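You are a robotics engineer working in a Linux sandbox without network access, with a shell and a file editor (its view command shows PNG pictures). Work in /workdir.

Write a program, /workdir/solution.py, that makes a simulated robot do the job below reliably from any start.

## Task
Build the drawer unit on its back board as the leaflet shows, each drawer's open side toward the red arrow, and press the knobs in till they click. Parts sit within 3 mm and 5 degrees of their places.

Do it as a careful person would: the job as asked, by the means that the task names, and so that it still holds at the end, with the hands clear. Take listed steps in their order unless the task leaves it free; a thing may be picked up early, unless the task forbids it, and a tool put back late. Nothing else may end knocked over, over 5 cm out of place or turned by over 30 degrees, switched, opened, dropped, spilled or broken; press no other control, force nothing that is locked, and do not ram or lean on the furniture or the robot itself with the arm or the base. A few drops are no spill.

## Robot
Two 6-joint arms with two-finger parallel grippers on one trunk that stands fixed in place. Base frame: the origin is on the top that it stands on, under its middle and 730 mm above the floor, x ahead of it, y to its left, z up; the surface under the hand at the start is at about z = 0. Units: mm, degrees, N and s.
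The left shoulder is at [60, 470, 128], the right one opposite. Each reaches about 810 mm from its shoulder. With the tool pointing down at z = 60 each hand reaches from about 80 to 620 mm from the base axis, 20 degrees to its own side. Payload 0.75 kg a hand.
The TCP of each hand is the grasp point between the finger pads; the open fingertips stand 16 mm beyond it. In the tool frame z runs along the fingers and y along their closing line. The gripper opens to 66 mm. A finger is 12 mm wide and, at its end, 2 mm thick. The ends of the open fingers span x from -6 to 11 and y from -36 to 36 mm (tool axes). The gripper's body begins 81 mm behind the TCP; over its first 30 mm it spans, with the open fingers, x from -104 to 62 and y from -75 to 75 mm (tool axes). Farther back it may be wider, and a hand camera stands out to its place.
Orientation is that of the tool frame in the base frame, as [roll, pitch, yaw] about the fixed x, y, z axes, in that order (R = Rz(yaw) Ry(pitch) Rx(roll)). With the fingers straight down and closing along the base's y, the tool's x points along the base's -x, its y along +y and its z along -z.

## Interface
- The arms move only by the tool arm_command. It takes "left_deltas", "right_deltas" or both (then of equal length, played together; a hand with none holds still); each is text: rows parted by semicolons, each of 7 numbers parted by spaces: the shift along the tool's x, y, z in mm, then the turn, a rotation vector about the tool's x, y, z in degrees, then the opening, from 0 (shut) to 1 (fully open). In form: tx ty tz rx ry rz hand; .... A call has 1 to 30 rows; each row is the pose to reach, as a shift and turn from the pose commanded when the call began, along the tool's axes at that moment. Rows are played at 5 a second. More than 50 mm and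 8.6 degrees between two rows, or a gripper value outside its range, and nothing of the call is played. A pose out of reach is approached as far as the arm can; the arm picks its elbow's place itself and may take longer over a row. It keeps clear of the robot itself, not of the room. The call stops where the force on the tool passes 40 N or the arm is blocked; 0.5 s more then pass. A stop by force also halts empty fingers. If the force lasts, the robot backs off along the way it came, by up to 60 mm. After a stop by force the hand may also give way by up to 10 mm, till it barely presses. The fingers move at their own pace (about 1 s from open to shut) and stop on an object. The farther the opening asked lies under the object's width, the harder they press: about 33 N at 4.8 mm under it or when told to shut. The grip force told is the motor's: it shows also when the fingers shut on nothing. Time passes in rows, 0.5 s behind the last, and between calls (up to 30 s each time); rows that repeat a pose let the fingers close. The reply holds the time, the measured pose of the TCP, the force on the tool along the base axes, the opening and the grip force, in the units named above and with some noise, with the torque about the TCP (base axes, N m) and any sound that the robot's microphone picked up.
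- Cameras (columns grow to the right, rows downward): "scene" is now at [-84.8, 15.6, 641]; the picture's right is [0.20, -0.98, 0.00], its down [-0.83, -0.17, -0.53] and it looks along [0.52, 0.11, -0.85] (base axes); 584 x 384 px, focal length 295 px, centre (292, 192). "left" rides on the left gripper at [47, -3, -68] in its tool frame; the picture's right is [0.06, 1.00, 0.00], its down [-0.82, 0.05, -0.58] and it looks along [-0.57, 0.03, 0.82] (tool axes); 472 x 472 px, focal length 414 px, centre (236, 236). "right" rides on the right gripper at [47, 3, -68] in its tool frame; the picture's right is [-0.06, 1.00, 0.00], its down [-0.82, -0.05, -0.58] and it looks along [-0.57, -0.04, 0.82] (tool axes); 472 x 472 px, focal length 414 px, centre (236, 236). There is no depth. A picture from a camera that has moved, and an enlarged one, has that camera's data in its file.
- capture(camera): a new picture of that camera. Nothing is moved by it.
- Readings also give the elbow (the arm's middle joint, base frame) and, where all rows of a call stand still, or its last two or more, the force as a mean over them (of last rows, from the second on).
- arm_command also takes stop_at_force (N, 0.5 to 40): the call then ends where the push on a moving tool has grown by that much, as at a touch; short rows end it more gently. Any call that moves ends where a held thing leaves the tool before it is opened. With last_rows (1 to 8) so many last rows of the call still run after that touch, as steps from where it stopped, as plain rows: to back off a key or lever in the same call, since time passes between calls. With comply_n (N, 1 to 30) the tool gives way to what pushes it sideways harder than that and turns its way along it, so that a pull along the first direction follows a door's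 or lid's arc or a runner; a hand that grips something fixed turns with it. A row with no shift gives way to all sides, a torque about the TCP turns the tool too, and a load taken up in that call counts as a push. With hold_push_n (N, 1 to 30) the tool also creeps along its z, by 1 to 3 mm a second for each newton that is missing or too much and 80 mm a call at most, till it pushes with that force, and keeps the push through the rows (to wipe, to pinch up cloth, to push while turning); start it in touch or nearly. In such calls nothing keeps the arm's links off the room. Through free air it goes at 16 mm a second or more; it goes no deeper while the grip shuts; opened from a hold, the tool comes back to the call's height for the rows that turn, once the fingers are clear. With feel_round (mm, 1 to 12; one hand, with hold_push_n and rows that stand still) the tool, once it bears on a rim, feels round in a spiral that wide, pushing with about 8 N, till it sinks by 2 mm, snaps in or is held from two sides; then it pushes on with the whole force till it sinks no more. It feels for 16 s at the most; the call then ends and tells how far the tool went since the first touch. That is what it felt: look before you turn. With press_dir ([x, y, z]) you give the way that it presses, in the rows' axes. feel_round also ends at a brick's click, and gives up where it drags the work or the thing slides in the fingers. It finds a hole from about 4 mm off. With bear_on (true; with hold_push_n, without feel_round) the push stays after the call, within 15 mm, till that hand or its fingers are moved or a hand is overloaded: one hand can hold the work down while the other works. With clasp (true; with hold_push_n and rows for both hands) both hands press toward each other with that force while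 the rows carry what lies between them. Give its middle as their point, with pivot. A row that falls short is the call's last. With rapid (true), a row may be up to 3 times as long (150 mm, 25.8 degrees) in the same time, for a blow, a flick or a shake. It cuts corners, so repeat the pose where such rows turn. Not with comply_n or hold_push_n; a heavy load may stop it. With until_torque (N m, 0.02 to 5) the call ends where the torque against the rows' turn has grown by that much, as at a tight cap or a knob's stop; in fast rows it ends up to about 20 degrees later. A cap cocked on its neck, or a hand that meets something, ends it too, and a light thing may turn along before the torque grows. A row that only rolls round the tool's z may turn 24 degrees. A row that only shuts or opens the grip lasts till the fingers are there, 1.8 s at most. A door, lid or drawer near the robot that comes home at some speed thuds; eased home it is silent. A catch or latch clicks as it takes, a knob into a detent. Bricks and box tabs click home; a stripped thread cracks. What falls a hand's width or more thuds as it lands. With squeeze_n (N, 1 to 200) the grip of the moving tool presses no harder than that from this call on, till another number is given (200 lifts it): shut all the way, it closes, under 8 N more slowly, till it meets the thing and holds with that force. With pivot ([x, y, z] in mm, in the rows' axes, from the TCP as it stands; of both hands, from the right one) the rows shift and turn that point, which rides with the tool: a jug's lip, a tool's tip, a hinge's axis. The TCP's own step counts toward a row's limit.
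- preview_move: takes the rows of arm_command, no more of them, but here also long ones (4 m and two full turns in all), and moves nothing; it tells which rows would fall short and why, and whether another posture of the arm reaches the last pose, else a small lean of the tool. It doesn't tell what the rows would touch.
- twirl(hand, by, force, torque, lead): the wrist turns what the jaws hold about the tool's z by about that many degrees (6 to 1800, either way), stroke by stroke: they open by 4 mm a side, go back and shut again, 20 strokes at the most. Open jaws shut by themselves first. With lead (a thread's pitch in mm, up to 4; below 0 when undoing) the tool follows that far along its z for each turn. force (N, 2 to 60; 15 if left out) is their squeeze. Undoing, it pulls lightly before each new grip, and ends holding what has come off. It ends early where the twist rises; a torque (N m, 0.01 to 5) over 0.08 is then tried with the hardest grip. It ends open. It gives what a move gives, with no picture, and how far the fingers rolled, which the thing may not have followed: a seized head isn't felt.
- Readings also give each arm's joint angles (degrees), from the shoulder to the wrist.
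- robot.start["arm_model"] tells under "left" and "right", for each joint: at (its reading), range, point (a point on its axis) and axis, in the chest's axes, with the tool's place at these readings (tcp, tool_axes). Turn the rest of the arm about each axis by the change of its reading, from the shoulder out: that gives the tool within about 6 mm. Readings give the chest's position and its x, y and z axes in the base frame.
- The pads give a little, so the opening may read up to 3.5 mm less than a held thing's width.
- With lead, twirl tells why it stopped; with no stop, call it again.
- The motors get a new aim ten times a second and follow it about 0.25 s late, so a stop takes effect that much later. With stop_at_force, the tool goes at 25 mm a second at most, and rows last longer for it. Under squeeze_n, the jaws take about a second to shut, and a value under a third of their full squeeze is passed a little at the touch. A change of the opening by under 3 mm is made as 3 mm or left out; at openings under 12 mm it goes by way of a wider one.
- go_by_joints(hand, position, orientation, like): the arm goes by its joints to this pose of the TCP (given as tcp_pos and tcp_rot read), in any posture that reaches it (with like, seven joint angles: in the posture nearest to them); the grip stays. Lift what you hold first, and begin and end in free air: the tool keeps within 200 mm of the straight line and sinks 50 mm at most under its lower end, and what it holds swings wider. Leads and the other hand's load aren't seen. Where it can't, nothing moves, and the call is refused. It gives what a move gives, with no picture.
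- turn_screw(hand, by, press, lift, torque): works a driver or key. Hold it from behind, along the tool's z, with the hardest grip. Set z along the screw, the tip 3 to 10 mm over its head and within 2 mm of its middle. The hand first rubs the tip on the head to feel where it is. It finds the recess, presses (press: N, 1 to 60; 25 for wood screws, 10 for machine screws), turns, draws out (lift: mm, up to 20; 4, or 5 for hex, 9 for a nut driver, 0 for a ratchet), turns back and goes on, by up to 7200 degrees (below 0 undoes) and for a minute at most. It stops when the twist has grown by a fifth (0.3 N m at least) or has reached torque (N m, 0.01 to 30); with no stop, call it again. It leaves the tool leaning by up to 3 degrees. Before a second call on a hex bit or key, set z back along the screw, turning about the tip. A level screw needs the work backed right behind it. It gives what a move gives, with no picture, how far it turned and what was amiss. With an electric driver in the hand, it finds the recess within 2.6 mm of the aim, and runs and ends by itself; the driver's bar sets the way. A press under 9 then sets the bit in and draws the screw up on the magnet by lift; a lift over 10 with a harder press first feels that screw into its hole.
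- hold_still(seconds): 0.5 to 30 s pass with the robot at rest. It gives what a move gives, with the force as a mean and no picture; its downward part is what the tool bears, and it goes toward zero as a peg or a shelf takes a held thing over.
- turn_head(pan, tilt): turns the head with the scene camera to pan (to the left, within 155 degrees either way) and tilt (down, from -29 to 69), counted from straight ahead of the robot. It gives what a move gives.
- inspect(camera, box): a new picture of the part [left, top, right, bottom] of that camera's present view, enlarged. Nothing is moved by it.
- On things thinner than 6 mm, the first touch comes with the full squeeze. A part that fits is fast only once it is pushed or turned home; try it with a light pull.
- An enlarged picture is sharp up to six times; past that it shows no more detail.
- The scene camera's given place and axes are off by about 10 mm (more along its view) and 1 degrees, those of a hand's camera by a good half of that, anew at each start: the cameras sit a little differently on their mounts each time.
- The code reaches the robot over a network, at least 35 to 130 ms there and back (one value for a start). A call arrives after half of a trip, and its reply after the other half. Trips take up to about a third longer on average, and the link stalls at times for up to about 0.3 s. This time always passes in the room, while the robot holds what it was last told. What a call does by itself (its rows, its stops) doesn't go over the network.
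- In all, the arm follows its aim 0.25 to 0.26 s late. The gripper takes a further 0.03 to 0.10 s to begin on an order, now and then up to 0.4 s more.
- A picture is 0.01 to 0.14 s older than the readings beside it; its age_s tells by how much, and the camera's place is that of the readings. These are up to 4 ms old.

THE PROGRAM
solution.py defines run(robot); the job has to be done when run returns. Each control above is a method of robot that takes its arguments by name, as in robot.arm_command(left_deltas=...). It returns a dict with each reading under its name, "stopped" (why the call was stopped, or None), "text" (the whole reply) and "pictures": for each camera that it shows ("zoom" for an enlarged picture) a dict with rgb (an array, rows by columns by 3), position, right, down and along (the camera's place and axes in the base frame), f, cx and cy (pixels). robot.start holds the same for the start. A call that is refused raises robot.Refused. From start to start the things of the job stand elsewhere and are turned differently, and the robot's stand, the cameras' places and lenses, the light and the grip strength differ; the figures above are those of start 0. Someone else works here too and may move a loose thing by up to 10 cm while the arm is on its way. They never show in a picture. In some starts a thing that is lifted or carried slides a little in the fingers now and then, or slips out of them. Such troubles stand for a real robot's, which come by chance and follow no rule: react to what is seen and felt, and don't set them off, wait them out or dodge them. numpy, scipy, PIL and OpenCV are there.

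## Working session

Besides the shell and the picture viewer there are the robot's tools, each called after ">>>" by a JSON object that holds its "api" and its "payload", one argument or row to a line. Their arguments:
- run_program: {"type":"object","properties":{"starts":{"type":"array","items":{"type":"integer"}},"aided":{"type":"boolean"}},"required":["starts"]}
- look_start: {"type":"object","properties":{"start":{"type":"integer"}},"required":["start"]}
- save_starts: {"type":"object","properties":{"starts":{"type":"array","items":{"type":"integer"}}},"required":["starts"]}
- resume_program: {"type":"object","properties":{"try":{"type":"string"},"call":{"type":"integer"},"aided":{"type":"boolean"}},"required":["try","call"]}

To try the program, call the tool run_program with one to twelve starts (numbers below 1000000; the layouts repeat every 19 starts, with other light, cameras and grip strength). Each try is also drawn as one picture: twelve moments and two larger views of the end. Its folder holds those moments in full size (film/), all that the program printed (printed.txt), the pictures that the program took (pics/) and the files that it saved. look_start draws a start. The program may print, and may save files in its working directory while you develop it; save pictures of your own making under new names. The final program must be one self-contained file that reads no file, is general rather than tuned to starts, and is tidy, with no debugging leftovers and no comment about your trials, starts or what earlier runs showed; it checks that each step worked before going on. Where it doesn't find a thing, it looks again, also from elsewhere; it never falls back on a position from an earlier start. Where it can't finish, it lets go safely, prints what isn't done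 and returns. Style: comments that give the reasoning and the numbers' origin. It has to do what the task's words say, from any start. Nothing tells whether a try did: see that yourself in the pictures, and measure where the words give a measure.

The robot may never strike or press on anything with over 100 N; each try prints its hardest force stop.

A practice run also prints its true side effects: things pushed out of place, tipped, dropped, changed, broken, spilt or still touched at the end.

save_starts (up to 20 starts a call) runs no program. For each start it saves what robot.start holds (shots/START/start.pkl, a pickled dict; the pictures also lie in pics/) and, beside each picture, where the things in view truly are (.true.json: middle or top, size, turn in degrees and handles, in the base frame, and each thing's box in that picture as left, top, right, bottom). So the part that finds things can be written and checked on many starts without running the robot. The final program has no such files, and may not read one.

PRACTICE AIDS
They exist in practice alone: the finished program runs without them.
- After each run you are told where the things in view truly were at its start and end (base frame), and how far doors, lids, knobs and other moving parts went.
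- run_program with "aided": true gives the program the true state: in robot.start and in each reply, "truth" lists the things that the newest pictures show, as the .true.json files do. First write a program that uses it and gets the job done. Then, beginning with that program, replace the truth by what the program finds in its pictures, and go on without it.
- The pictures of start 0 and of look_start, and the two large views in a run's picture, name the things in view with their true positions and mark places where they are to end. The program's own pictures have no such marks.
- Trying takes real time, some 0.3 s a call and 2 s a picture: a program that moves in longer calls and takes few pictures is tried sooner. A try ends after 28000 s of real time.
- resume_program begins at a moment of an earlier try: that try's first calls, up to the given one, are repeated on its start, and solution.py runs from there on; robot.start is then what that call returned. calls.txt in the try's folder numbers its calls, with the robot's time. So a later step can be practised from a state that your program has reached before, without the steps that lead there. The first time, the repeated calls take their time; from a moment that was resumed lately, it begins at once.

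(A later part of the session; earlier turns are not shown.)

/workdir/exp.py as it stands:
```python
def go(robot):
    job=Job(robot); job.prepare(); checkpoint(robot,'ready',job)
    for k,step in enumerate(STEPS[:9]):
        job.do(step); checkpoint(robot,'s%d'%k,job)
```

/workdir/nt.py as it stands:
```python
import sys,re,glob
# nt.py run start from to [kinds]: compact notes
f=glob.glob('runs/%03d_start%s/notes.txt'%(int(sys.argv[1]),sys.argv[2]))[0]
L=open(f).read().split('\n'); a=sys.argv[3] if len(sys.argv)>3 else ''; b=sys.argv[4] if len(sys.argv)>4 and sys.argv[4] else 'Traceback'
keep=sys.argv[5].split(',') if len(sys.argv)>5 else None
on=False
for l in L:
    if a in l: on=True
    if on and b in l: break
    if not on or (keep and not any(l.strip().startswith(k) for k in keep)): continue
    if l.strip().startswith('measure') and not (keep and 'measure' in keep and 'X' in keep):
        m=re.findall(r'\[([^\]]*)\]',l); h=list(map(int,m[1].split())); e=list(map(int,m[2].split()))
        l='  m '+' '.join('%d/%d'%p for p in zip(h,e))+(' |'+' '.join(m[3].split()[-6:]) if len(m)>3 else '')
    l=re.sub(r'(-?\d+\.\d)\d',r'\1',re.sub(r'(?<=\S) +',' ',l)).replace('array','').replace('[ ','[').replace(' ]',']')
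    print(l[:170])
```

View /workdir/tmp/a.png

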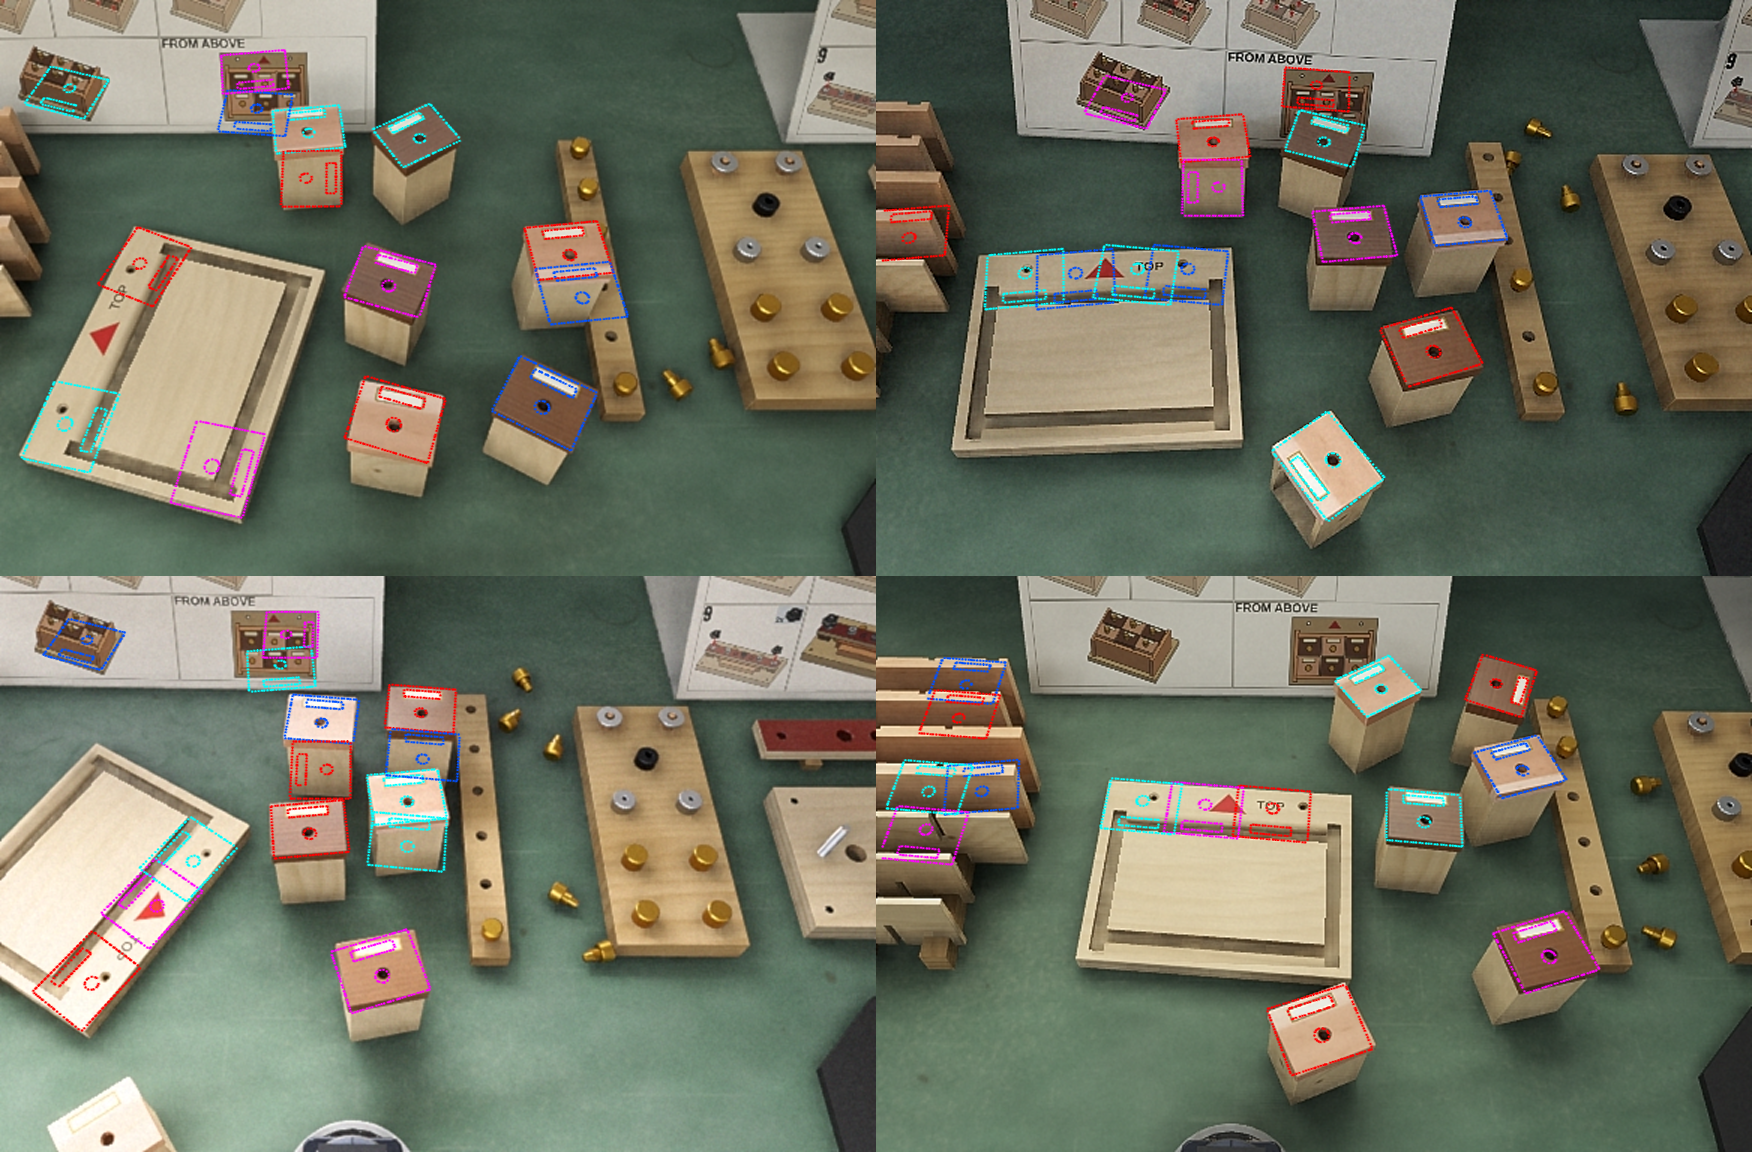

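```bash
cd /workdir && mv nt.py sn.py 2>/dev/null; rm -f __pycache__/nt*; ls; wc -l src/*; cat build.sh
```

```text
__pycache__
build.sh
cal0.py
ck.py
devlib.py
devrec.py
dv.py
exp.py
exp1.py
exp_m.py
meas.py
mont.py
pfit.py
pics
rp.sh
runs
shots
sn.py
solution.py
src
srv0.py
srv1.py
srv2.py
start0
summ.py
t.py
t1.py
t2.py
t3.py
t4.py
t5.py
t6.py
tmp
tw.py
vis0.py
   68 src/a_geom.py
  202 src/b_shapes.py
  246 src/c_vision.py
  224 src/d_arm.py
  254 src/e_rig.py
   74 src/f_find.py
  134 src/g_kinds.py
  149 src/h_survey.py
  111 src/i_plan.py
  261 src/j_job.py
 1723 total
#!/bin/bash
# build.sh [exp.py]: with an argument, a development build
cd /workdir
if [ -n "$1" ]; then cat src/[a-y]_*.py devrec.py "$1" > solution.py; else cat src/[a-z]_*.py > solution.py; fi
python3 -m py_compile solution.py && wc -l solution.py
```

```bash
cd /workdir && cat src/a_geom.py src/b_shapes.py
```

```text
from collections import namedtuple
from functools import lru_cache

import numpy as np
import cv2
from scipy.ndimage import gaussian_filter1d
from scipy.optimize import least_squares
from scipy.spatial.transform import Rotation

# ---------------------------------------------------------------- poses
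# A pose is a 4 x 4 matrix; lengths are in mm, angles in degrees.


def pose(position=(0, 0, 0), rotation=np.eye(3)):
    T = np.eye(4)
    T[:3, :3], T[:3, 3] = rotation, position
    return T


def shift(x=0.0, y=0.0, z=0.0):
    return pose((x, y, z))


def turn(x=0.0, y=0.0, z=0.0):
    """The pose of a rotation vector."""
    return pose(rotation=cv2.Rodrigues(np.radians([x, y, z]))[0])


def inv(T):
    return pose(-T[:3, :3].T @ T[:3, 3], T[:3, :3].T)


def apply(T, points):
    return np.asarray(points, float) @ T[:3, :3].T + T[:3, 3]


def to_step(T):
    """Shift and rotation vector of a pose, as six numbers."""
    return np.r_[T[:3, 3], Rotation.from_matrix(T[:3, :3]).as_rotvec(degrees=True)]


def from_step(step):
    return shift(*step[:3]) @ turn(*step[3:])


def unit(v):
    v = np.asarray(v, float)
    return v / np.maximum(np.linalg.norm(v, axis=-1, keepdims=True), 1e-12)


def wrap(angle):
    return (angle + 180.0) % 360.0 - 180.0


def heading(T):
    return np.degrees(np.arctan2(T[1, 0], T[0, 0]))


def lean(T):
    """How far the z axis of a pose stands off the vertical."""
    return np.degrees(np.arccos(np.clip(T[2, 2], -1, 1)))


def flat(x, y, yaw, z=0.0):
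    return shift(x, y, z) @ turn(z=yaw)


DOWN = turn(y=180)      # the tool pointing down, its camera looking along the base's x


# ---------------------------------------------------------------- the kit's shapes
class Shape:
    """The edges that a camera can see of a thing, and boxes that stand for its bulk."""

    def __init__(self):
        self.samples = np.zeros((0, 13))    # point, direction, the two faces' normals, rounding (-1: smooth)
        self.boxes = []

    def edge(self, a, b, first, second, rounding=0.0, margin=1.2, spacing=1.5):
        a, b = np.array(a, float), np.array(b, float)
        length = np.linalg.norm(b - a)
        margin = min(margin, 0.35 * length)
        along = np.linspace(margin, length - margin, max(2, int(length / spacing)))
        rest = np.r_[unit(b - a), first, second, rounding]
        rows = np.c_[a + along[:, None] * rest[:3], np.tile(rest, (len(along), 1))]
        self.samples = np.r_[self.samples, rows]
        return self

    def prism(self, outline, low, high, frame=np.eye(4), rounding=0.0):
        """The edges of an anticlockwise outline, drawn out along the frame's z."""
        corners = np.array(outline, float)
        sides = unit(np.roll(corners, -1, 0) - corners)
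        normals = np.c_[sides[:, 1], -sides[:, 0], 0 * sides[:, 0]] @ frame[:3, :3].T
        for i, (a, b) in enumerate(zip(corners, np.roll(corners, -1, 0))):
            for z, up in ((low, -1), (high, 1)):
                self.edge(apply(frame, [*a, z]), apply(frame, [*b, z]), normals[i], up * frame[:3, 2], rounding)
            if sides[i - 1, 0] * sides[i, 1] > sides[i - 1, 1] * sides[i, 0]:       # an outer corner
                self.edge(apply(frame, [*a, low]), apply(frame, [*a, high]), normals[i - 1], normals[i], rounding)
        return self

    def mark(self, outline, z):
        """A figure that is painted on a face that looks up."""
        for a, b in zip(outline, outline[1:] + outline[:1]):
            self.edge([*a, z], [*b, z], UP, UP, margin=0.8, spacing=1.0)
        return self

    def ring(self, x, y, z, radius, count=24):
        angles = np.radians(np.arange(count) * 360 / count)
        out, zero = np.c_[np.cos(angles), np.sin(angles), 0 * angles], np.zeros((count, 1))
        rows = np.c_[[x, y, z] + radius * out, np.cross(UP, out), zero + UP, zero + UP, zero]
        self.samples = np.r_[self.samples, rows]
        return self

    def lathe(self, profile, count=36):
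        """A body turned about z from (radius, z) corners. Its lengthwise edges count only as outlines."""
        corners = np.array(profile, float)
        sides = unit(np.diff(corners, axis=0))
        normals = np.r_[[-UP], np.c_[sides[:, 1], 0 * sides[:, 1], -sides[:, 0]], [UP]]
        points = np.c_[corners[:, 0], 0 * corners[:, 0], corners[:, 1]]
        section, before, after = Shape(), turn(z=-180 / count), turn(z=180 / count)
        for k, point in enumerate(points):
            if k and sides[k - 1, 1] > 0:
                section.edge(points[k - 1], point, apply(before, normals[k]), apply(after, normals[k]), -1, 0.5, 0.8)
            if np.cross(normals[k + 1], normals[k])[1] > 0:     # an outer corner
                section.samples = np.r_[section.samples, [[*point, 0, 1, 0, *normals[k], *normals[k + 1], 0]]]
        for k in range(count):
            turned = apply(turn(z=k * 360 / count), section.samples[:, :12].reshape(-1, 3)).reshape(-1, 12)
            self.samples = np.r_[self.samples, np.c_[turned, section.samples[:, 12]]]
        return self

    def box(self, low, high):
        self.boxes.append(np.sort(np.array([low, high], float), axis=0))
        return self

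    def block(self, x, y, low, high):
        return self.prism(rectangle(x, y), low, high, rounding=0.6).box([-x, -y, low], [x, y, high])

    def add(self, shape, T=np.eye(4)):
        """Takes in a shape that stands square to this one."""
        directions = (shape.samples[:, 3:12].reshape(-1, 3) @ T[:3, :3].T).reshape(-1, 9)
        self.samples = np.r_[self.samples, np.c_[apply(T, shape.samples[:, :3]), directions, shape.samples[:, 12]]]
        for box in shape.boxes:
            self.box(*apply(T, box))
        return self

    @lru_cache(maxsize=None)
    def corners(self):
        return np.array([[box[i, 0], box[j, 1], box[k, 2]] for box in self.boxes for i, j, k in np.ndindex(2, 2, 2)])

    @lru_cache(maxsize=None)
    def cloud(self, spacing=12.0):
        """Points all over the boxes' faces."""
        points = []
        for low, high in self.boxes:
            counts = np.ceil((high - low) / spacing).astype(int)
            grid = np.indices(counts + 1).reshape(3, -1).T / counts
            points.append(low + (high - low) * grid[((grid == 0) | (grid == 1)).any(1)])
        return np.concatenate(points)


def rectangle(x, y, middle=(0, 0)):
    return [(middle[0] + i * x, middle[1] + j * y) for i, j in ((-1, -1), (1, -1), (1, 1), (-1, 1))]


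UP = np.array([0.0, 0.0, 1.0])

# All sizes were measured on the kit's parts in enlarged pictures. The unit's frame lies on the back
# board's upper face, in the middle between the grooves: x along the cross boards, y toward the arrow.
BACK_THICK, GROOVE_DEPTH, WALL_TOP = 18.0, 8.0, 75.0
SIDE_X, CROSS_Y, DIVIDER_X = 99.0, 57.0, 32.0
PLAY = 0.25             # on each side of a board in its groove


def back_board_shape():
    shape = Shape().prism(rectangle(115, 92.5, (0, 12.5)), -BACK_THICK, 0, rounding=0.6)
    inner, outer, end = SIDE_X - 6 - PLAY, SIDE_X + 6 + PLAY, 71 + PLAY
    near, far = CROSS_Y - 6 - PLAY, CROSS_Y + 6 + PLAY
    for s in (1, -1):
        shape.edge([s * outer, -end, 0], [s * outer, end, 0], UP, [-s, 0, 0])
        shape.edge([s * inner, -near, 0], [s * inner, near, 0], UP, [s, 0, 0])
        shape.edge([-inner, s * near, 0], [inner, s * near, 0], UP, [0, s, 0])
        shape.edge([-inner, s * far, 0], [inner, s * far, 0], UP, [0, -s, 0])
        for t in (1, -1):
            shape.edge([s * inner, t * end, 0], [s * outer, t * end, 0], UP, [0, -t, 0])
            shape.edge([s * inner, t * far, 0], [s * inner, t * end, 0], UP, [s, 0, 0])
        shape.box([s * outer, -80, -GROOVE_DEPTH], [s * 115, 105, 0])
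        shape.box([-inner, s * far, -GROOVE_DEPTH], [inner, s * end, 0])
    shape.box([-115, end, -GROOVE_DEPTH], [115, 105, 0]).box([-115, -80, -GROOVE_DEPTH], [115, -end, 0])
    shape.box([-inner, -near, -GROOVE_DEPTH], [inner, near, 0])
    shape.box([-115, -80, -BACK_THICK], [115, 105, -GROOVE_DEPTH])
    return shape.mark([(-17.3, 76.5), (17.3, 76.5), (0, 97.7)], 0)


# A board's frame lies in the middle of its lower edge: x along it, z up, its grooves on the side of +y.
def grooved_shape(length, grooves):
    outline = [(-length / 2, -6), (length / 2, -6), (length / 2, 6)]
    for middle, width in sorted(grooves, reverse=True):
        a, b = middle + width / 2 + PLAY, middle - width / 2 - PLAY
        outline += [(a, 6), (a, 2.25), (b, 2.25), (b, 6)]
    shape = Shape().prism(outline + [(-length / 2, 6)], 0, 83, rounding=0.6)
    ends = [p[0] for p in outline[2:] if p[1] == 6] + [-length / 2]
    for a, b in zip(ends[::2], ends[1::2]):
        shape.box([a, 2.25, 0], [b, 6, 83])
    return shape.box([-length / 2, -6, 0], [length / 2, 2.25, 83])


def divider_shape(length, slots, from_top):
    """A 6 mm board with slots through half its height."""
    half, lower, upper, shape = length / 2, [], [], Shape()
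    cuts = [x + s * (3 + PLAY) for x in slots for s in (-1, 1)]
    for a, b in zip(cuts[::2], cuts[1::2]):
        if from_top:
            upper = [(b, 75), (b, 37.25), (a, 37.25), (a, 75)] + upper
        else:
            lower += [(a, 0), (a, 37.75), (b, 37.75), (b, 0)]
    for a, b in zip([-half] + cuts[1::2], cuts[::2] + [half]):
        shape.box([a, -3, 0], [b, 3, 75])
    shape.box([-half, -3, 0 if from_top else 37.75], [half, 3, 37.25 if from_top else 75])
    outline = [(-half, 0)] + lower + [(half, 0), (half, 75)] + upper + [(-half, 75)]
    return shape.prism(outline, -3, 3, turn(x=90), rounding=0.6)


BACK_BOARD = back_board_shape()
SIDE_BOARD = grooved_shape(142, [(-CROSS_Y, 12), (0, 6), (CROSS_Y, 12)])
CROSS_BOARD = grooved_shape(193, [(-DIVIDER_X, 6), (DIVIDER_X, 6)])
LONG_DIVIDER = divider_shape(193, [-DIVIDER_X, DIVIDER_X], True)
SHORT_DIVIDER = divider_shape(109, [0], False)

# The rack holds the boards upright, 8 mm above the table and 41 mm apart.
RACK_ORDER = [("short divider", SHORT_DIVIDER)] * 2 + [("long divider", LONG_DIVIDER)] \
    + [("cross board", CROSS_BOARD)] * 2 + [("side board", SIDE_BOARD)] * 2
RACK_PLACES = [flat(41 * (k - 3), 0, -90, 8) for k in range(7)]
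RACK = Shape()
for (_, board), place in zip(RACK_ORDER, RACK_PLACES):
    RACK.add(board, place)

# A drawer stands on its back, with its front up; its label and its open side lie toward +y.
FRONT_LOW, FRONT_TOP, HOLE_Y = 75.5, 88.5, -5.0
DRAWER_FRONT = Shape().mark(rectangle(30.3, 25.3), FRONT_TOP).mark(rectangle(16.5, 4.05, (0, 16.65)), FRONT_TOP) \
    .ring(0, HOLE_Y, FRONT_TOP, 5.1)
DRAWER = Shape().block(28.5, 23.5, 0, FRONT_LOW).block(30.5, 25.5, FRONT_LOW, FRONT_TOP) \
    .mark(rectangle(16.5, 4.05, (0, 16.65)), FRONT_TOP).ring(0, HOLE_Y, FRONT_TOP, 5.1)

# A knob's frame lies at the tip of its 8 mm peg, z toward its head.
PEG, KNOB_TOP, KNOB_RADIUS = 8.0, 26.0, 9.0
KNOB = Shape().lathe([(3, 0), (4, 1), (4, 8), (6, 8), (5, 14), (8, 14), (9, 15), (9, 24), (7, 26)]) \
    .box([-6.3, -6.3, 15], [6.3, 6.3, 25]).box([-8.3, -3.4, 15], [8.3, 3.4, 25]).box([-3.4, -8.3, 15], [3.4, 8.3, 25]) \
    .box([-2.8, -2.8, 1], [2.8, 2.8, 15])
LYING = shift(z=KNOB_RADIUS) @ turn(y=-90) @ shift(z=-13)       # a knob on its side, its peg toward +x
STANDING = shift(z=10)                                          # a knob in the strip

# What stands about: the knobs' strip, the tray of the kit next door, the leaflet and the cameras' pole.
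STRIP = Shape().block(145, 16, 0, 17)
for k in range(6):
    STRIP.ring(50 * k - 125, 0, 17, 5.2)
TRAY = Shape().block(130, 55, 0, 23).box([-120, -45, 23], [120, 45, 42])
LEAFLET_LEAN = turn(y=30)
LEAFLET = Shape().prism(rectangle(0.5, 211, (0.5, 0)), 0, 305).box([0, -211, 0], [1, 211, 305])
POLE = Shape().box([-48, -48, 0], [48, 48, 20])
for z in range(0, 400, 80):         # it leans back to the head's axis, 160 mm behind its foot
    POLE.box([-45 - 0.27 * z, -25, z], [25 - 0.27 * z, 25, z + 80])


class Thing:
    def __init__(self, name, shape, T):
        self.name, self.shape, self.T, self.colour = name, shape, T, None

    @property
    def corners(self):
        return apply(self.T, self.shape.corners())
```

```bash
cd /workdir && cat src/c_vision.py src/d_arm.py
```

```text
# ---------------------------------------------------------------- fitting shapes to pictures
class View:
    """A picture and the pose of its camera (x to the right, y down, z along the view)."""

    def __init__(self, picture, T=None):
        self.rgb = np.ascontiguousarray(picture["rgb"][..., :3]).astype(np.float32)
        self.size = np.array(self.rgb.shape[1::-1])
        self.f, self.centre = picture["f"], np.array([picture["cx"], picture["cy"]])
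        u, _, vt = np.linalg.svd(np.c_[picture["right"], picture["down"], picture["along"]])
        self.given = pose(picture["position"], u @ vt)
        self.T = self.given if T is None else T
        self.maps = {}

    def pixels(self, local):
        return local[..., :2] / np.maximum(local[..., 2:], 1.0) * self.f + self.centre

    def project(self, points):
        return self.pixels(apply(inv(self.T), points))

    def on_level(self, pixel, z):
        """The point at height z that a pixel shows."""
        ray = self.T[:3, :3] @ np.r_[(np.asarray(pixel) - self.centre) / self.f, 1]
        return self.T[:3, 3] + ray * (z - self.T[2, 3]) / ray[2]

    def shows(self, pixels, margin=0.0):
        return ((pixels > margin) & (pixels < self.size - margin)).all(-1)

    def colours(self, pixels):
        at = (np.atleast_2d(pixels).reshape(-1, np.shape(pixels)[-2] if np.ndim(pixels) > 1 else 1, 2) - 0.5)
        at = at.astype(np.float32)
        found = cv2.remap(self.rgb, at[..., 0], at[..., 1], cv2.INTER_CUBIC, borderMode=cv2.BORDER_REPLICATE)
        return found.reshape(np.shape(pixels)[:-1] + (3,))

    def edge_maps(self, blur):
        """For 12 directions: near 1 on an edge across that direction, falling off within `blur` pixels."""
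        if blur not in self.maps:
            smooth = cv2.GaussianBlur(self.rgb, (0, 0), 0.8)
            gx, gy = (cv2.Sobel(smooth, cv2.CV_32F, i, 1 - i) / 8 for i in (1, 0))
            xx, xy, yy = (gx * gx).sum(2), (gx * gy).sum(2), (gy * gy).sum(2)
            strength, angle = np.sqrt(xx + yy), 0.5 * np.arctan2(2 * xy, xx - yy)
            strength = np.clip((strength - 3) / 12, 0, 1)       # grain stays under 3 levels a pixel
            maps = [strength * np.cos(angle - k * np.pi / 12) ** 16 for k in range(12)]
            self.maps[blur] = np.array([cv2.GaussianBlur(m.astype(np.float32), (0, 0), blur) for m in maps])
        return self.maps[blur]


def hidden(points, eye, things):
    """Which of the points lie behind a box of the things, as seen from the eye."""
    behind = np.zeros(len(points), bool)
    for thing in things:
        local = inv(thing.T)
        start = apply(local, points)
        step = apply(local, eye) - start
        step[abs(step) < 1e-9] = 1e-9
        boxes = np.reshape(thing.shape.boxes, (-1, 2, 1, 3))
        a, b = (boxes[:, 0] - start) / step, (boxes[:, 1] - start) / step
        behind |= (np.maximum(np.minimum(a, b).max(2), 0) < np.minimum(np.maximum(a, b).min(2), 1)).any(0)
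    return behind


def visible_edges(view, camera, shape, T, others=(), spacing=3.0):
    """Points and directions (in the shape's frame) of the edges that the camera sees of a shape at T."""
    relative = inv(camera) @ T
    eye = inv(relative)[:3, 3]
    point, along, first, second, rounding = np.split(shape.samples, [3, 6, 9, 12], axis=1)
    sight = unit(eye - point)
    facing = np.c_[(first * sight).sum(1), (second * sight).sum(1)]
    # A rounded edge shows where the line of sight grazes it, or, between two faces in view, at its middle.
    between = unit(first + second)
    grazing = unit(np.cross(along, sight))
    grazing *= np.sign((grazing * between).sum(1, keepdims=True))
    outline = facing.min(1, keepdims=True) < 0
    seen = point + np.maximum(rounding, 0) * (np.where(outline, grazing, between) - first - second)
    local = apply(relative, seen)
    keep = np.where(rounding < 0, outline & (facing.max(1, keepdims=True) > 0), facing.max(1, keepdims=True) > 0.04)[:, 0]
    keep &= (local[:, 2] > 15) & view.shows(view.pixels(local), 4)
    keep &= np.linalg.norm(np.cross(along, sight), axis=1) > 0.15
    index = np.flatnonzero(keep)
    cells = np.floor(view.pixels(local[index]) / spacing).astype(int)
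    index = index[np.unique(cells[:, 0] * 4096 + cells[:, 1], return_index=True)[1]]
    clear = apply(T, point[index] + 0.15 * between[index] + 0.3 * sight[index])
    index = index[~hidden(clear, camera[:3, 3], [Thing("", shape, T), *others])]
    return seen[index], along[index]


def image_normals(view, relative, points, along):
    pixels = view.pixels(apply(relative, points))
    tangent = unit(view.pixels(apply(relative, points + 0.1 * along)) - pixels)
    return pixels, np.c_[-tangent[:, 1], tangent[:, 0]]


def find_edges(view, pixels, normals, reach):
    """How far along each normal the nearest good edge lies, and its contrast (0 where there is none)."""
    if not len(pixels):
        return np.zeros((2, 0))
    steps = np.arange(-np.ceil(reach) - 2.5, np.ceil(reach) + 2.6, 0.5)
    line = pixels[:, None] + steps[:, None] * normals[:, None]
    sideways = np.c_[normals[:, 1], -normals[:, 0]][:, None]
    profile = sum(view.colours(line + k * sideways) for k in (-1.2, 0, 1.2)) / 3
    slope = np.linalg.norm(gaussian_filter1d(profile, 1.4, axis=1, order=1), axis=2) * 2
    peak = np.zeros(slope.shape, bool)
    peak[:, 1:-1] = (slope[:, 1:-1] >= slope[:, :-2]) & (slope[:, 1:-1] > slope[:, 2:])
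    merit = np.sqrt(slope) * peak * (abs(steps) <= reach) * np.exp(-0.5 * (steps / reach) ** 2)
    rows, best = np.arange(len(pixels)), np.clip(merit.argmax(1), 1, len(steps) - 2)
    before, top, after = (slope[rows, best + k] for k in (-1, 0, 1))
    offset = steps[best] + 0.25 * (before - after) / np.minimum(before - 2 * top + after, -1e-6)
    return offset, np.where((merit[rows, best] > 0) & (top > 6), top, 0.0)


class Fit:
    """Finds the numbers x that lay shapes on the edges in pictures.

    links: (view, shape, place, others), where place(x) gives the camera's and the shape's pose.
    spread: how far each number is expected to lie from 0.
    """

    def __init__(self, links, spread, reaches=(6, 4, 2.5, 1.5), start=None):
        self.links, self.spread = links, np.array(spread, float)
        self.x = np.zeros(len(spread)) if start is None else np.array(start, float)
        for reach in reaches:
            self.match(reach)
            for _ in range(3):
                self.improve(max(0.35, reach / 4))
        self.match(reaches[-1])
        misses = np.split(self.misses(self.x), np.cumsum([len(m[0]) for m in self.matches])[:-1])
        self.hits = np.array([(abs(miss) < 0.8).sum() for miss in misses])
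        self.share = self.hits.sum() / max(1, self.expected.sum())
        self.error = np.sqrt(np.diag(self.covariance))

    def match(self, reach):
        self.matches, self.expected = [], np.zeros(len(self.links), int)
        for k, (view, shape, place, others) in enumerate(self.links):
            camera, T = place(self.x)
            points, along = visible_edges(view, camera, shape, T, others)
            pixels, normals = image_normals(view, inv(camera) @ T, points, along)
            offset, contrast = find_edges(view, pixels, normals, reach)
            good = contrast > 0
            self.expected[k] = len(points)
            self.matches.append((points[good], (pixels + offset[:, None] * normals)[good], normals[good],
                                 np.minimum(contrast[good] / 25, 1.0)))

    def misses(self, x):
        result = []
        for (view, _, place, _), (points, pixels, normals, _) in zip(self.links, self.matches):
            camera, T = place(x)
            result.append(((view.pixels(apply(inv(camera) @ T, points)) - pixels) * normals).sum(1))
        return np.concatenate(result)

    def improve(self, tolerance):
        miss = self.misses(self.x)
        slopes = np.stack([(self.misses(self.x + 1e-3 * e) - miss) / 1e-3 for e in np.eye(len(self.x))], 1)
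        # Neighbouring points share their errors, so each counts as if it were good to 1.2 pixels only.
        weight = np.concatenate([m[3] for m in self.matches]) / (1 + (miss / tolerance) ** 2) / 1.2 ** 2
        self.covariance = np.linalg.inv((slopes.T * weight) @ slopes + np.diag(self.spread ** -2))
        self.x = self.x - self.covariance @ ((slopes.T * weight) @ miss + self.x / self.spread ** 2)


def edge_scores(view, relatives, points, along, blur):
    """The mean edge strength under a shape's points, for each of many poses in the camera's frame."""
    maps, relatives, scores = view.edge_maps(blur), np.asarray(relatives, np.float32), []
    ends = np.r_[np.c_[points, np.ones(len(points))], np.c_[along, np.zeros(len(points))]].T.astype(np.float32)
    for part in np.array_split(relatives, 1 + len(relatives) // 400):
        (x, dx), (y, dy), (z, dz) = (np.hsplit(part[:, k] @ ends, 2) for k in range(3))
        x, y = x / np.maximum(z, 1), y / np.maximum(z, 1)
        direction = (np.arctan2(dx - x * dz, y * dz - dy) * np.float32(12 / np.pi) + 24.5).astype(np.int32) % 12
        column, row = ((v * np.float32(view.f) + np.float32(c)).astype(np.int32) for v, c in zip((x, y), view.centre))
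        inside = (column > 0) & (column < view.size[0]) & (row > 0) & (row < view.size[1])
        scores.append((maps.take((direction * view.size[1] + row) * view.size[0] + column, mode="clip") * inside).mean(1))
    return np.concatenate(scores)


def search(view, shape, T, reach, yaws, step, count=1, apart=40.0):
    """The poses, shifted from T by up to reach along x and y and turned by the yaws, that best fall on edges."""
    offsets = np.mgrid[-reach[0]:reach[0] + 1:step, -reach[1]:reach[1] + 1:step, :1].reshape(3, -1).T
    offsets = offsets[view.shows(view.project(T[:3, 3] + offsets))]
    pixel = np.linalg.norm(T[:3, 3] - view.T[:3, 3]) / view.f
    blur = float(np.clip(round(0.6 * step / pixel), 1, 6))
    scores, turned = np.zeros((len(yaws), len(offsets))), [pose(T[:3, 3], (turn(z=yaw) @ T)[:3, :3]) for yaw in yaws]
    for k, each in enumerate(turned):
        points, along = visible_edges(view, view.T, shape, each, (), 2 * blur)
        relatives = np.tile(inv(view.T) @ each, (len(offsets), 1, 1))
        relatives[:, :3, 3] += offsets @ view.T[:3, :3]
        if len(points) and len(offsets):
            scores[k] = edge_scores(view, relatives, points[::1 + len(points) // 90], along[::1 + len(points) // 90], blur)
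    found = []
    while len(found) < count and scores.size and scores.max() > 0:
        k, best = np.unravel_index(scores.argmax(), scores.shape)
        found.append(shift(*offsets[best]) @ turned[k])
        scores[:, np.linalg.norm(offsets - offsets[best], axis=1) < apart] = 0
    return found


def likeliest(views, thing, poses, others, count=4):
    """Those of many poses near a thing's own that best fall on edges in the views, and that differ by 5 mm or more."""
    poses, scores, found = np.asarray(poses), np.zeros(len(poses)), []
    for view in views:
        points, along = visible_edges(view, view.T, thing.shape, thing.T, others, 6)
        if len(points) > 10:
            sparse = slice(None, None, 1 + len(points) // 150)
            score = edge_scores(view, inv(view.T) @ poses, points[sparse], along[sparse], 4.0)
            scores += (score - score.mean()) / (score.std() + 1e-9)
    corners = poses[:, :3] @ np.insert(thing.shape.corners(), 3, 1, axis=1).T
    while len(found) < count and scores.max() > -np.inf:
        found.append(poses[scores.argmax()])
        scores[abs(corners - corners[scores.argmax()]).max((1, 2)) < 5] = -np.inf
    return found


def slid(T, x, y, yaw):
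    """A pose moved over the table, and turned about the vertical through its own origin."""
    return pose(T[:3, 3] + [x, y, 0], (turn(z=yaw) @ T)[:3, :3])


def settle(view, shape, T, others=(), reaches=(5, 3, 2, 1.5)):
    """Slides a shape over the table onto the edges near it; gives the share of its edges found, and its pose."""
    fit = Fit([(view, shape, lambda x: (view.T, slid(T, *x)), others)], [8, 8, 10], reaches)
    return fit.share * (fit.hits[0] >= 12), slid(T, *fit.x)


def aim_view(view, things, others, reach):
    """The camera poses, up to `reach` pixels off the view's own, from which the things' edges best fall on edges."""
    edges = [visible_edges(view, view.T, t.shape, t.T, [o for o in things + others if o is not t], 8) for t in things]
    points = np.concatenate([apply(t.T, e[0]) for t, e in zip(things, edges)])
    along = np.concatenate([e[1] @ t.T[:3, :3].T for t, e in zip(things, edges)])
    if len(points) < 20:
        return []
    step, sparse = reach / 22, slice(None, None, 1 + len(points) // 200)
    # Turning the camera stands in for shifting it sideways, too; the roll and the distance are off in proportion.
    trials = np.mgrid[-22:23, -22:23, -3:4, -1:2].reshape(4, -1).T
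    relatives = np.tile(np.eye(4), (len(trials), 1, 1))
    relatives[:, :3, :3] = Rotation.from_rotvec(trials[:, :3] * [1, 1, 3.5] * step / view.f).as_matrix()
    relatives[:, 2, 3] = trials[:, 3] * 3 * step
    relatives = relatives @ inv(view.T)
    scores, found = edge_scores(view, relatives, points[sparse], along[sparse], max(2.0, round(0.7 * step))), []
    for _ in range(3):
        found.append(inv(relatives[scores.argmax()]))
        scores[abs(trials - trials[scores.argmax()])[:, :2].max(1) < 3] = 0
    return found


def blobs(mask, least):
    """Middle, area and mask of each patch of a mask."""
    count, labels, stats, middles = cv2.connectedComponentsWithStats(mask.astype(np.uint8))
    return [(middles[i] + 0.5, stats[i, 4], labels == i) for i in range(1, count) if stats[i, 4] >= least]


# ---------------------------------------------------------------- one arm
JOINTS = [0, 1, 3, 4, 5, 6]         # of the seven readings, the third never moves
# The joints' servo, measured by comparing commands with readings: degrees of give for each N m,
# degrees of sag for each N m of the arm's own weight, and the degrees by which friction holds a joint back.
GIVE = np.array([0.3, 0.46, 0.28, 1.1, 0.7, 4.0])
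SAG = np.array([0.0, -0.175, -0.105, -1.0, -0.5, 0.0])
FRICTION = np.array([0.2, 0.9, 0.5, 0.22, 0.3, 0.33])
FULL_OPENING = 66.0
TIP = 16.0                          # the fingertips beyond the TCP
PAD = np.array([4.5, 0.0, TIP])     # the middle of their ends
FRONT_TIP = np.array([9.0, 0.0, TIP])     # their corner on the camera's side
WRIST = (0.0, 0.0, -199.7)          # where the wrist's axes meet, by the arm's model
FULL_STRETCH = 597.0                # shoulder to wrist: the links' 306 and 300 mm with the elbow still bent by 20 degrees


def finger_shape(opening):
    """The fingers' outlines as the hand's camera sees them, in the tool's frame (triangulated in its pictures)."""
    shape, to_camera = Shape(), unit([1, 0, -1])
    for s in (1, -1):
        def at(x, y, z):
            return [x, s * (y + opening / 2), z]
        shape.edge(at(10, 0, TIP), at(-1.1, -0.1, 15.8), to_camera, to_camera, spacing=0.5)
        shape.edge(at(-1.1, -0.1, 15.8), at(-17.45, 4.5, -30), to_camera, to_camera, spacing=1)
        shape.edge(at(8.9, 1.44, TIP), at(15.76, 18.03, -20), to_camera, to_camera, spacing=0.6)
    return shape


@lru_cache(maxsize=None)
def hand_shape(opening, camera=False):
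    """Boxes round the fingers, which widen toward their roots, and round the gripper's body."""
    shape = Shape()
    for s in (1, -1):
        for z in np.arange(TIP, -60, -6.0):
            back = TIP - z + 6
            shape.box([-1.5 - 0.36 * back, s * (opening / 2 + 0.09 * (back - 6)), z],
                      [10 + 0.2 * back, s * (opening / 2 + min(2 + 0.46 * back, 23)), z - 6])
    if camera:
        shape.box([25, -26, -56], [68, 26, -115])
    return shape.box([-25, -78, -62], [25, 78, -112]).box([-104, -35, -81], [25, 35, -190])


LINK = Shape().box([-34, -34, 0], [34, 34, 300])        # the upper arm and the forearm, with their motors


class Arm:
    """Knows where a hand truly is, and what to command to bring it somewhere."""

    def __init__(self, side, start):
        model, chest = start["arm_model"][side], np.array(start["chest position"])
        self.side = side
        self.zero, self.limits = np.array(model["at"])[JOINTS], np.array(model["range"])[JOINTS]
        self.points, self.axes = np.array(model["point"])[JOINTS] + chest, unit(np.array(model["axis"])[JOINTS])
        self.home = pose(model["tcp"] + chest, Rotation.from_matrix(np.array(model["tool_axes"]).T).as_matrix())
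        self.offsets = np.zeros(6)          # true joint angles less their readings
        self.base = np.eye(4)               # the robot in the frame of the things, which is the scene camera's reckoning
        self.trim = np.eye(4)               # the same, as the last picture showed it for the place where it was taken
        self.command, self.aim_opening, self.held = None, FULL_OPENING, None
        self.sightings, self.finger_fits, self.looked = [], [], False
        self.read(start, lost=True)
        self.given_mount = inv(self.reading) @ View(start["pictures"][side]).given
        self.mount = self.given_mount       # the camera in the tool's frame

    def chain(self, q):
        """The tool's pose, and a point and the axis of each joint."""
        R, p, points, axes = np.eye(3), np.zeros(3), [], []
        for point, axis, angle in zip(self.points, self.axes, np.radians(q - self.zero)):
            points.append(R @ point + p)
            axes.append(R @ axis)
            R = R @ cv2.Rodrigues(axis * angle)[0]
            p = points[-1] - R @ point
        return pose(p, R) @ self.home, np.array(points), np.array(axes)

    def toward(self, q, goal):
        """How the tool moves with the joints (base axes), and how far it is from a goal."""
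        T, points, axes = self.chain(q)
        twist = np.degrees(cv2.Rodrigues(goal[:3, :3] @ T[:3, :3].T)[0].ravel())
        return np.r_[np.radians(np.cross(axes, T[:3, 3] - points)).T, axes.T], np.r_[goal[:3, 3] - T[:3, 3], twist]

    def solve(self, goal, q, margin=4.0):
        """The joint readings near q at which the tool is truly at the goal, or None."""
        q, goal = q + self.offsets, inv(self.trim) @ goal
        for _ in range(25):
            slopes, miss = self.toward(q, goal)
            if abs(miss).max() < 0.003:
                q = q - self.offsets
                inside = (q > self.limits[:, 0] + margin).all() and (q < self.limits[:, 1] - margin).all()
                return q if inside else None
            step = np.linalg.solve(slopes.T @ slopes + 1e-5 * np.eye(6), slopes.T @ miss)
            q = q + step * min(1.0, 25 / abs(step).max())
        return None

    def stretch(self, goal):
        return np.linalg.norm(apply(goal, WRIST) - self.shoulder)

    def reach(self, goal):
        """Joint readings for a tool pose, with the elbow up and the wrist bent down; None if out of reach."""
        if self.stretch(goal) > FULL_STRETCH:
            return None
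        x, y, _ = apply(goal, WRIST) - self.shoulder
        q = np.array([self.axes[0, 2] * np.degrees(np.arctan2(y, x)), 10, 80, 0, 90, 0])
        q[5] = np.sign(self.axes[5] @ self.home[:3, 2]) * heading(inv(self.chain(q)[0]) @ goal)
        q = self.solve(goal, q, margin=-180)
        return None if q is None else self.solve(goal, np.r_[q[:5], wrap(q[5])])

    def sag(self, q):
        """What to add to a command so that the arm comes to rest at q under its own weight."""
        T, p, axes = self.chain(q)
        middles = [p[1] + 0.7 * (p[2] - p[1]), (p[2] + p[3]) / 2, (p[3] + p[4]) / 2, p[4], apply(T, [-10, 0, -115])]
        weights = np.array([7.7, 3.1, 4.0, 1.1, 5.9])       # N, as usual for an arm of this size
        moments = [axes[j] @ sum(np.cross(m - p[j], [0, 0, -w]) for m, w in zip(middles[max(j - 1, 0):],
                                                                              weights[max(j - 1, 0):]))
                   for j in range(6)]
        return SAG * np.array(moments) / 1000

    def read(self, reply, lost=False):
        """Takes in a reply. After a stop the robot's own commanded pose is lost and has to be reckoned anew."""
        key = self.side + "_"
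        self.reading = pose(reply[key + "tcp_pos"], Rotation.from_euler("xyz", reply[key + "tcp_rot"], True).as_matrix())
        self.force, self.opening = np.array(reply[key + "contact_force"]), reply[key + "grip_width"]
        # The joints are told to 0.1 degrees only; the tool's position, told to 0.1 mm, refines them.
        q = np.array(reply[key + "joint angles"])[JOINTS]
        slopes, miss = self.toward(q, self.reading)
        self.q = q + np.linalg.solve(slopes.T @ slopes + np.eye(6), slopes.T @ miss)
        # The force told is what the motors strain against, so it shows how far the command lies ahead.
        _, points, axes = self.chain(self.q)
        strain = (axes * (np.cross(points[4] - points, self.force) / 1000 + reply[key + "torque"])).sum(1)
        guess = self.chain(self.q + self.sag(self.q) - GIVE * strain)[0]
        self.guesses = 1 if lost else min(self.guesses + 1, 25)         # a running mean evens out their noise
        self.command = guess if lost else self.command @ from_step(to_step(inv(self.command) @ guess) / self.guesses)

    def tool_at(self, q):
        return self.trim @ self.chain(q + self.offsets)[0]

    @property
    def tool(self):
        return self.tool_at(self.q)

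    @property
    def shoulder(self):
        return apply(self.base, self.points[1])

    def body(self, q, opening, camera=True):
        """The hand, the forearm and the upper arm at some joint readings."""
        T, points, axes = self.chain(q + self.offsets)
        parts = [Thing("hand", hand_shape(round(opening), camera), self.trim @ T)]
        for start, end in ((points[4], points[2]), (points[2], points[1])):
            along = unit(end - start)
            parts.append(Thing("link", LINK, self.trim @ pose(start, np.c_[np.cross(axes[2], along), axes[2], along])))
        return parts

    @property
    def blinds(self):
        """What of the arm may be in a camera's way."""
        return self.body(self.q, self.opening, camera=False)

    @property
    def load(self):
        """The held thing where it is now."""
        return Thing(self.held.name, self.held.shape, self.tool @ self.held.T)

    def path(self, goals, q=None, pace=1.0, rows=1):
        """Joint readings, a row apart, along straight lines through the goals; None if out of reach."""
        q = self.q if q is None else q
        here, path = self.tool_at(q), []
        for goal in goals:
            shifting = goal[:3, 3] - here[:3, 3]
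            turning = to_step(inv(here) @ goal)[3:]
            # Well inside the 50 mm and 8.6 degrees that a row may take, to leave room for easing in and out.
            count = max(rows, int(np.ceil(max(np.linalg.norm(shifting) / 36, np.linalg.norm(turning) / 6.2) / pace)))
            for k in range(1, count + 1):
                part = k / count - 0.2 * np.sin(2 * np.pi * k / count) / (2 * np.pi)
                last, q = q, self.solve(shift(*(part * shifting)) @ here @ turn(*(part * turning)), q)
                if q is None or abs(q - last).max() > 20:
                    return None
                path.append(q)
            here = goal
        return path

    def swing(self, goal, hump):
        """A path by the joints to the readings `goal`; it begins and ends with the shoulder's lift by `hump` degrees."""
        def along(count):
            parts = np.arange(1, count + 1) / count
            ways, lifts = (parts - ease * np.sin(2 * np.pi * parts) / (2 * np.pi) for ease in (0.7 if hump else 0.3, 0.3))
            return [self.q + way * (goal - self.q) + hump * np.sin(np.pi * lift) * np.array([0, -1, 0, 0, 1, 0])
                    for way, lift in zip(ways, lifts)]
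        trial = along(12)
        return along(max(2, int(np.ceil(13 * max(self.row_share(a, b) for a, b in zip([self.q] + trial, trial))))))

    def row_share(self, a, b):
        """The step between two joint readings, in rows of the largest size allowed."""
        step = to_step(inv(self.chain(a)[0]) @ self.chain(b)[0])
        return max(np.linalg.norm(step[:3]) / 47, np.linalg.norm(step[3:]) / 8.2)

    def pressing_path(self, steps):
        """A path through (tool pose, force, its point, rows): the soft joints are sent as far ahead as gives that force."""
        q, ahead, path = self.q, np.zeros(6), []
        for goal, force, point, rows in steps:
            part = self.path([goal], q, rows=rows)
            if part is None:
                return None
            q = part[-1]
            _, points, axes = self.chain(q + self.offsets)
            before, ahead = ahead, GIVE * (axes * np.cross(apply(inv(self.base), point) - points, force)).sum(1) / 1000
            path += [each + before + (ahead - before) * (k + 1) / len(part) for k, each in enumerate(part)]
        return path

    def aims(self, path, settle=True):
        """Joint commands for a path: each joint is led by its friction, then left without strain so as not to creep."""
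        aims, lead, last = [], np.zeros(6), self.q + self.sag(self.q)
        for before, q in zip([self.q] + path, path):
            lead = np.clip(lead + (q - before) / 0.06, -1, 1)
            aim = q + self.sag(q) + FRICTION * lead
            aims += list(np.linspace(last, aim, 2 + int(self.row_share(last, aim) + (0 if aims else 0.3)))[1:])
            last = aim
        return aims + [last] * 3 + [path[-1] + self.sag(path[-1])] if settle else aims

    def rows(self, aims):
        """The text of rows for joint commands; the last of them becomes the commanded pose."""
        poses = [self.chain(aim)[0] for aim in aims]
        steps = [to_step(inv(self.command) @ T) for T in poses]
        self.command = poses[-1]
        return ";".join(" ".join("%.3f" % v for v in [*step, self.aim_opening / FULL_OPENING]) for step in steps)
```

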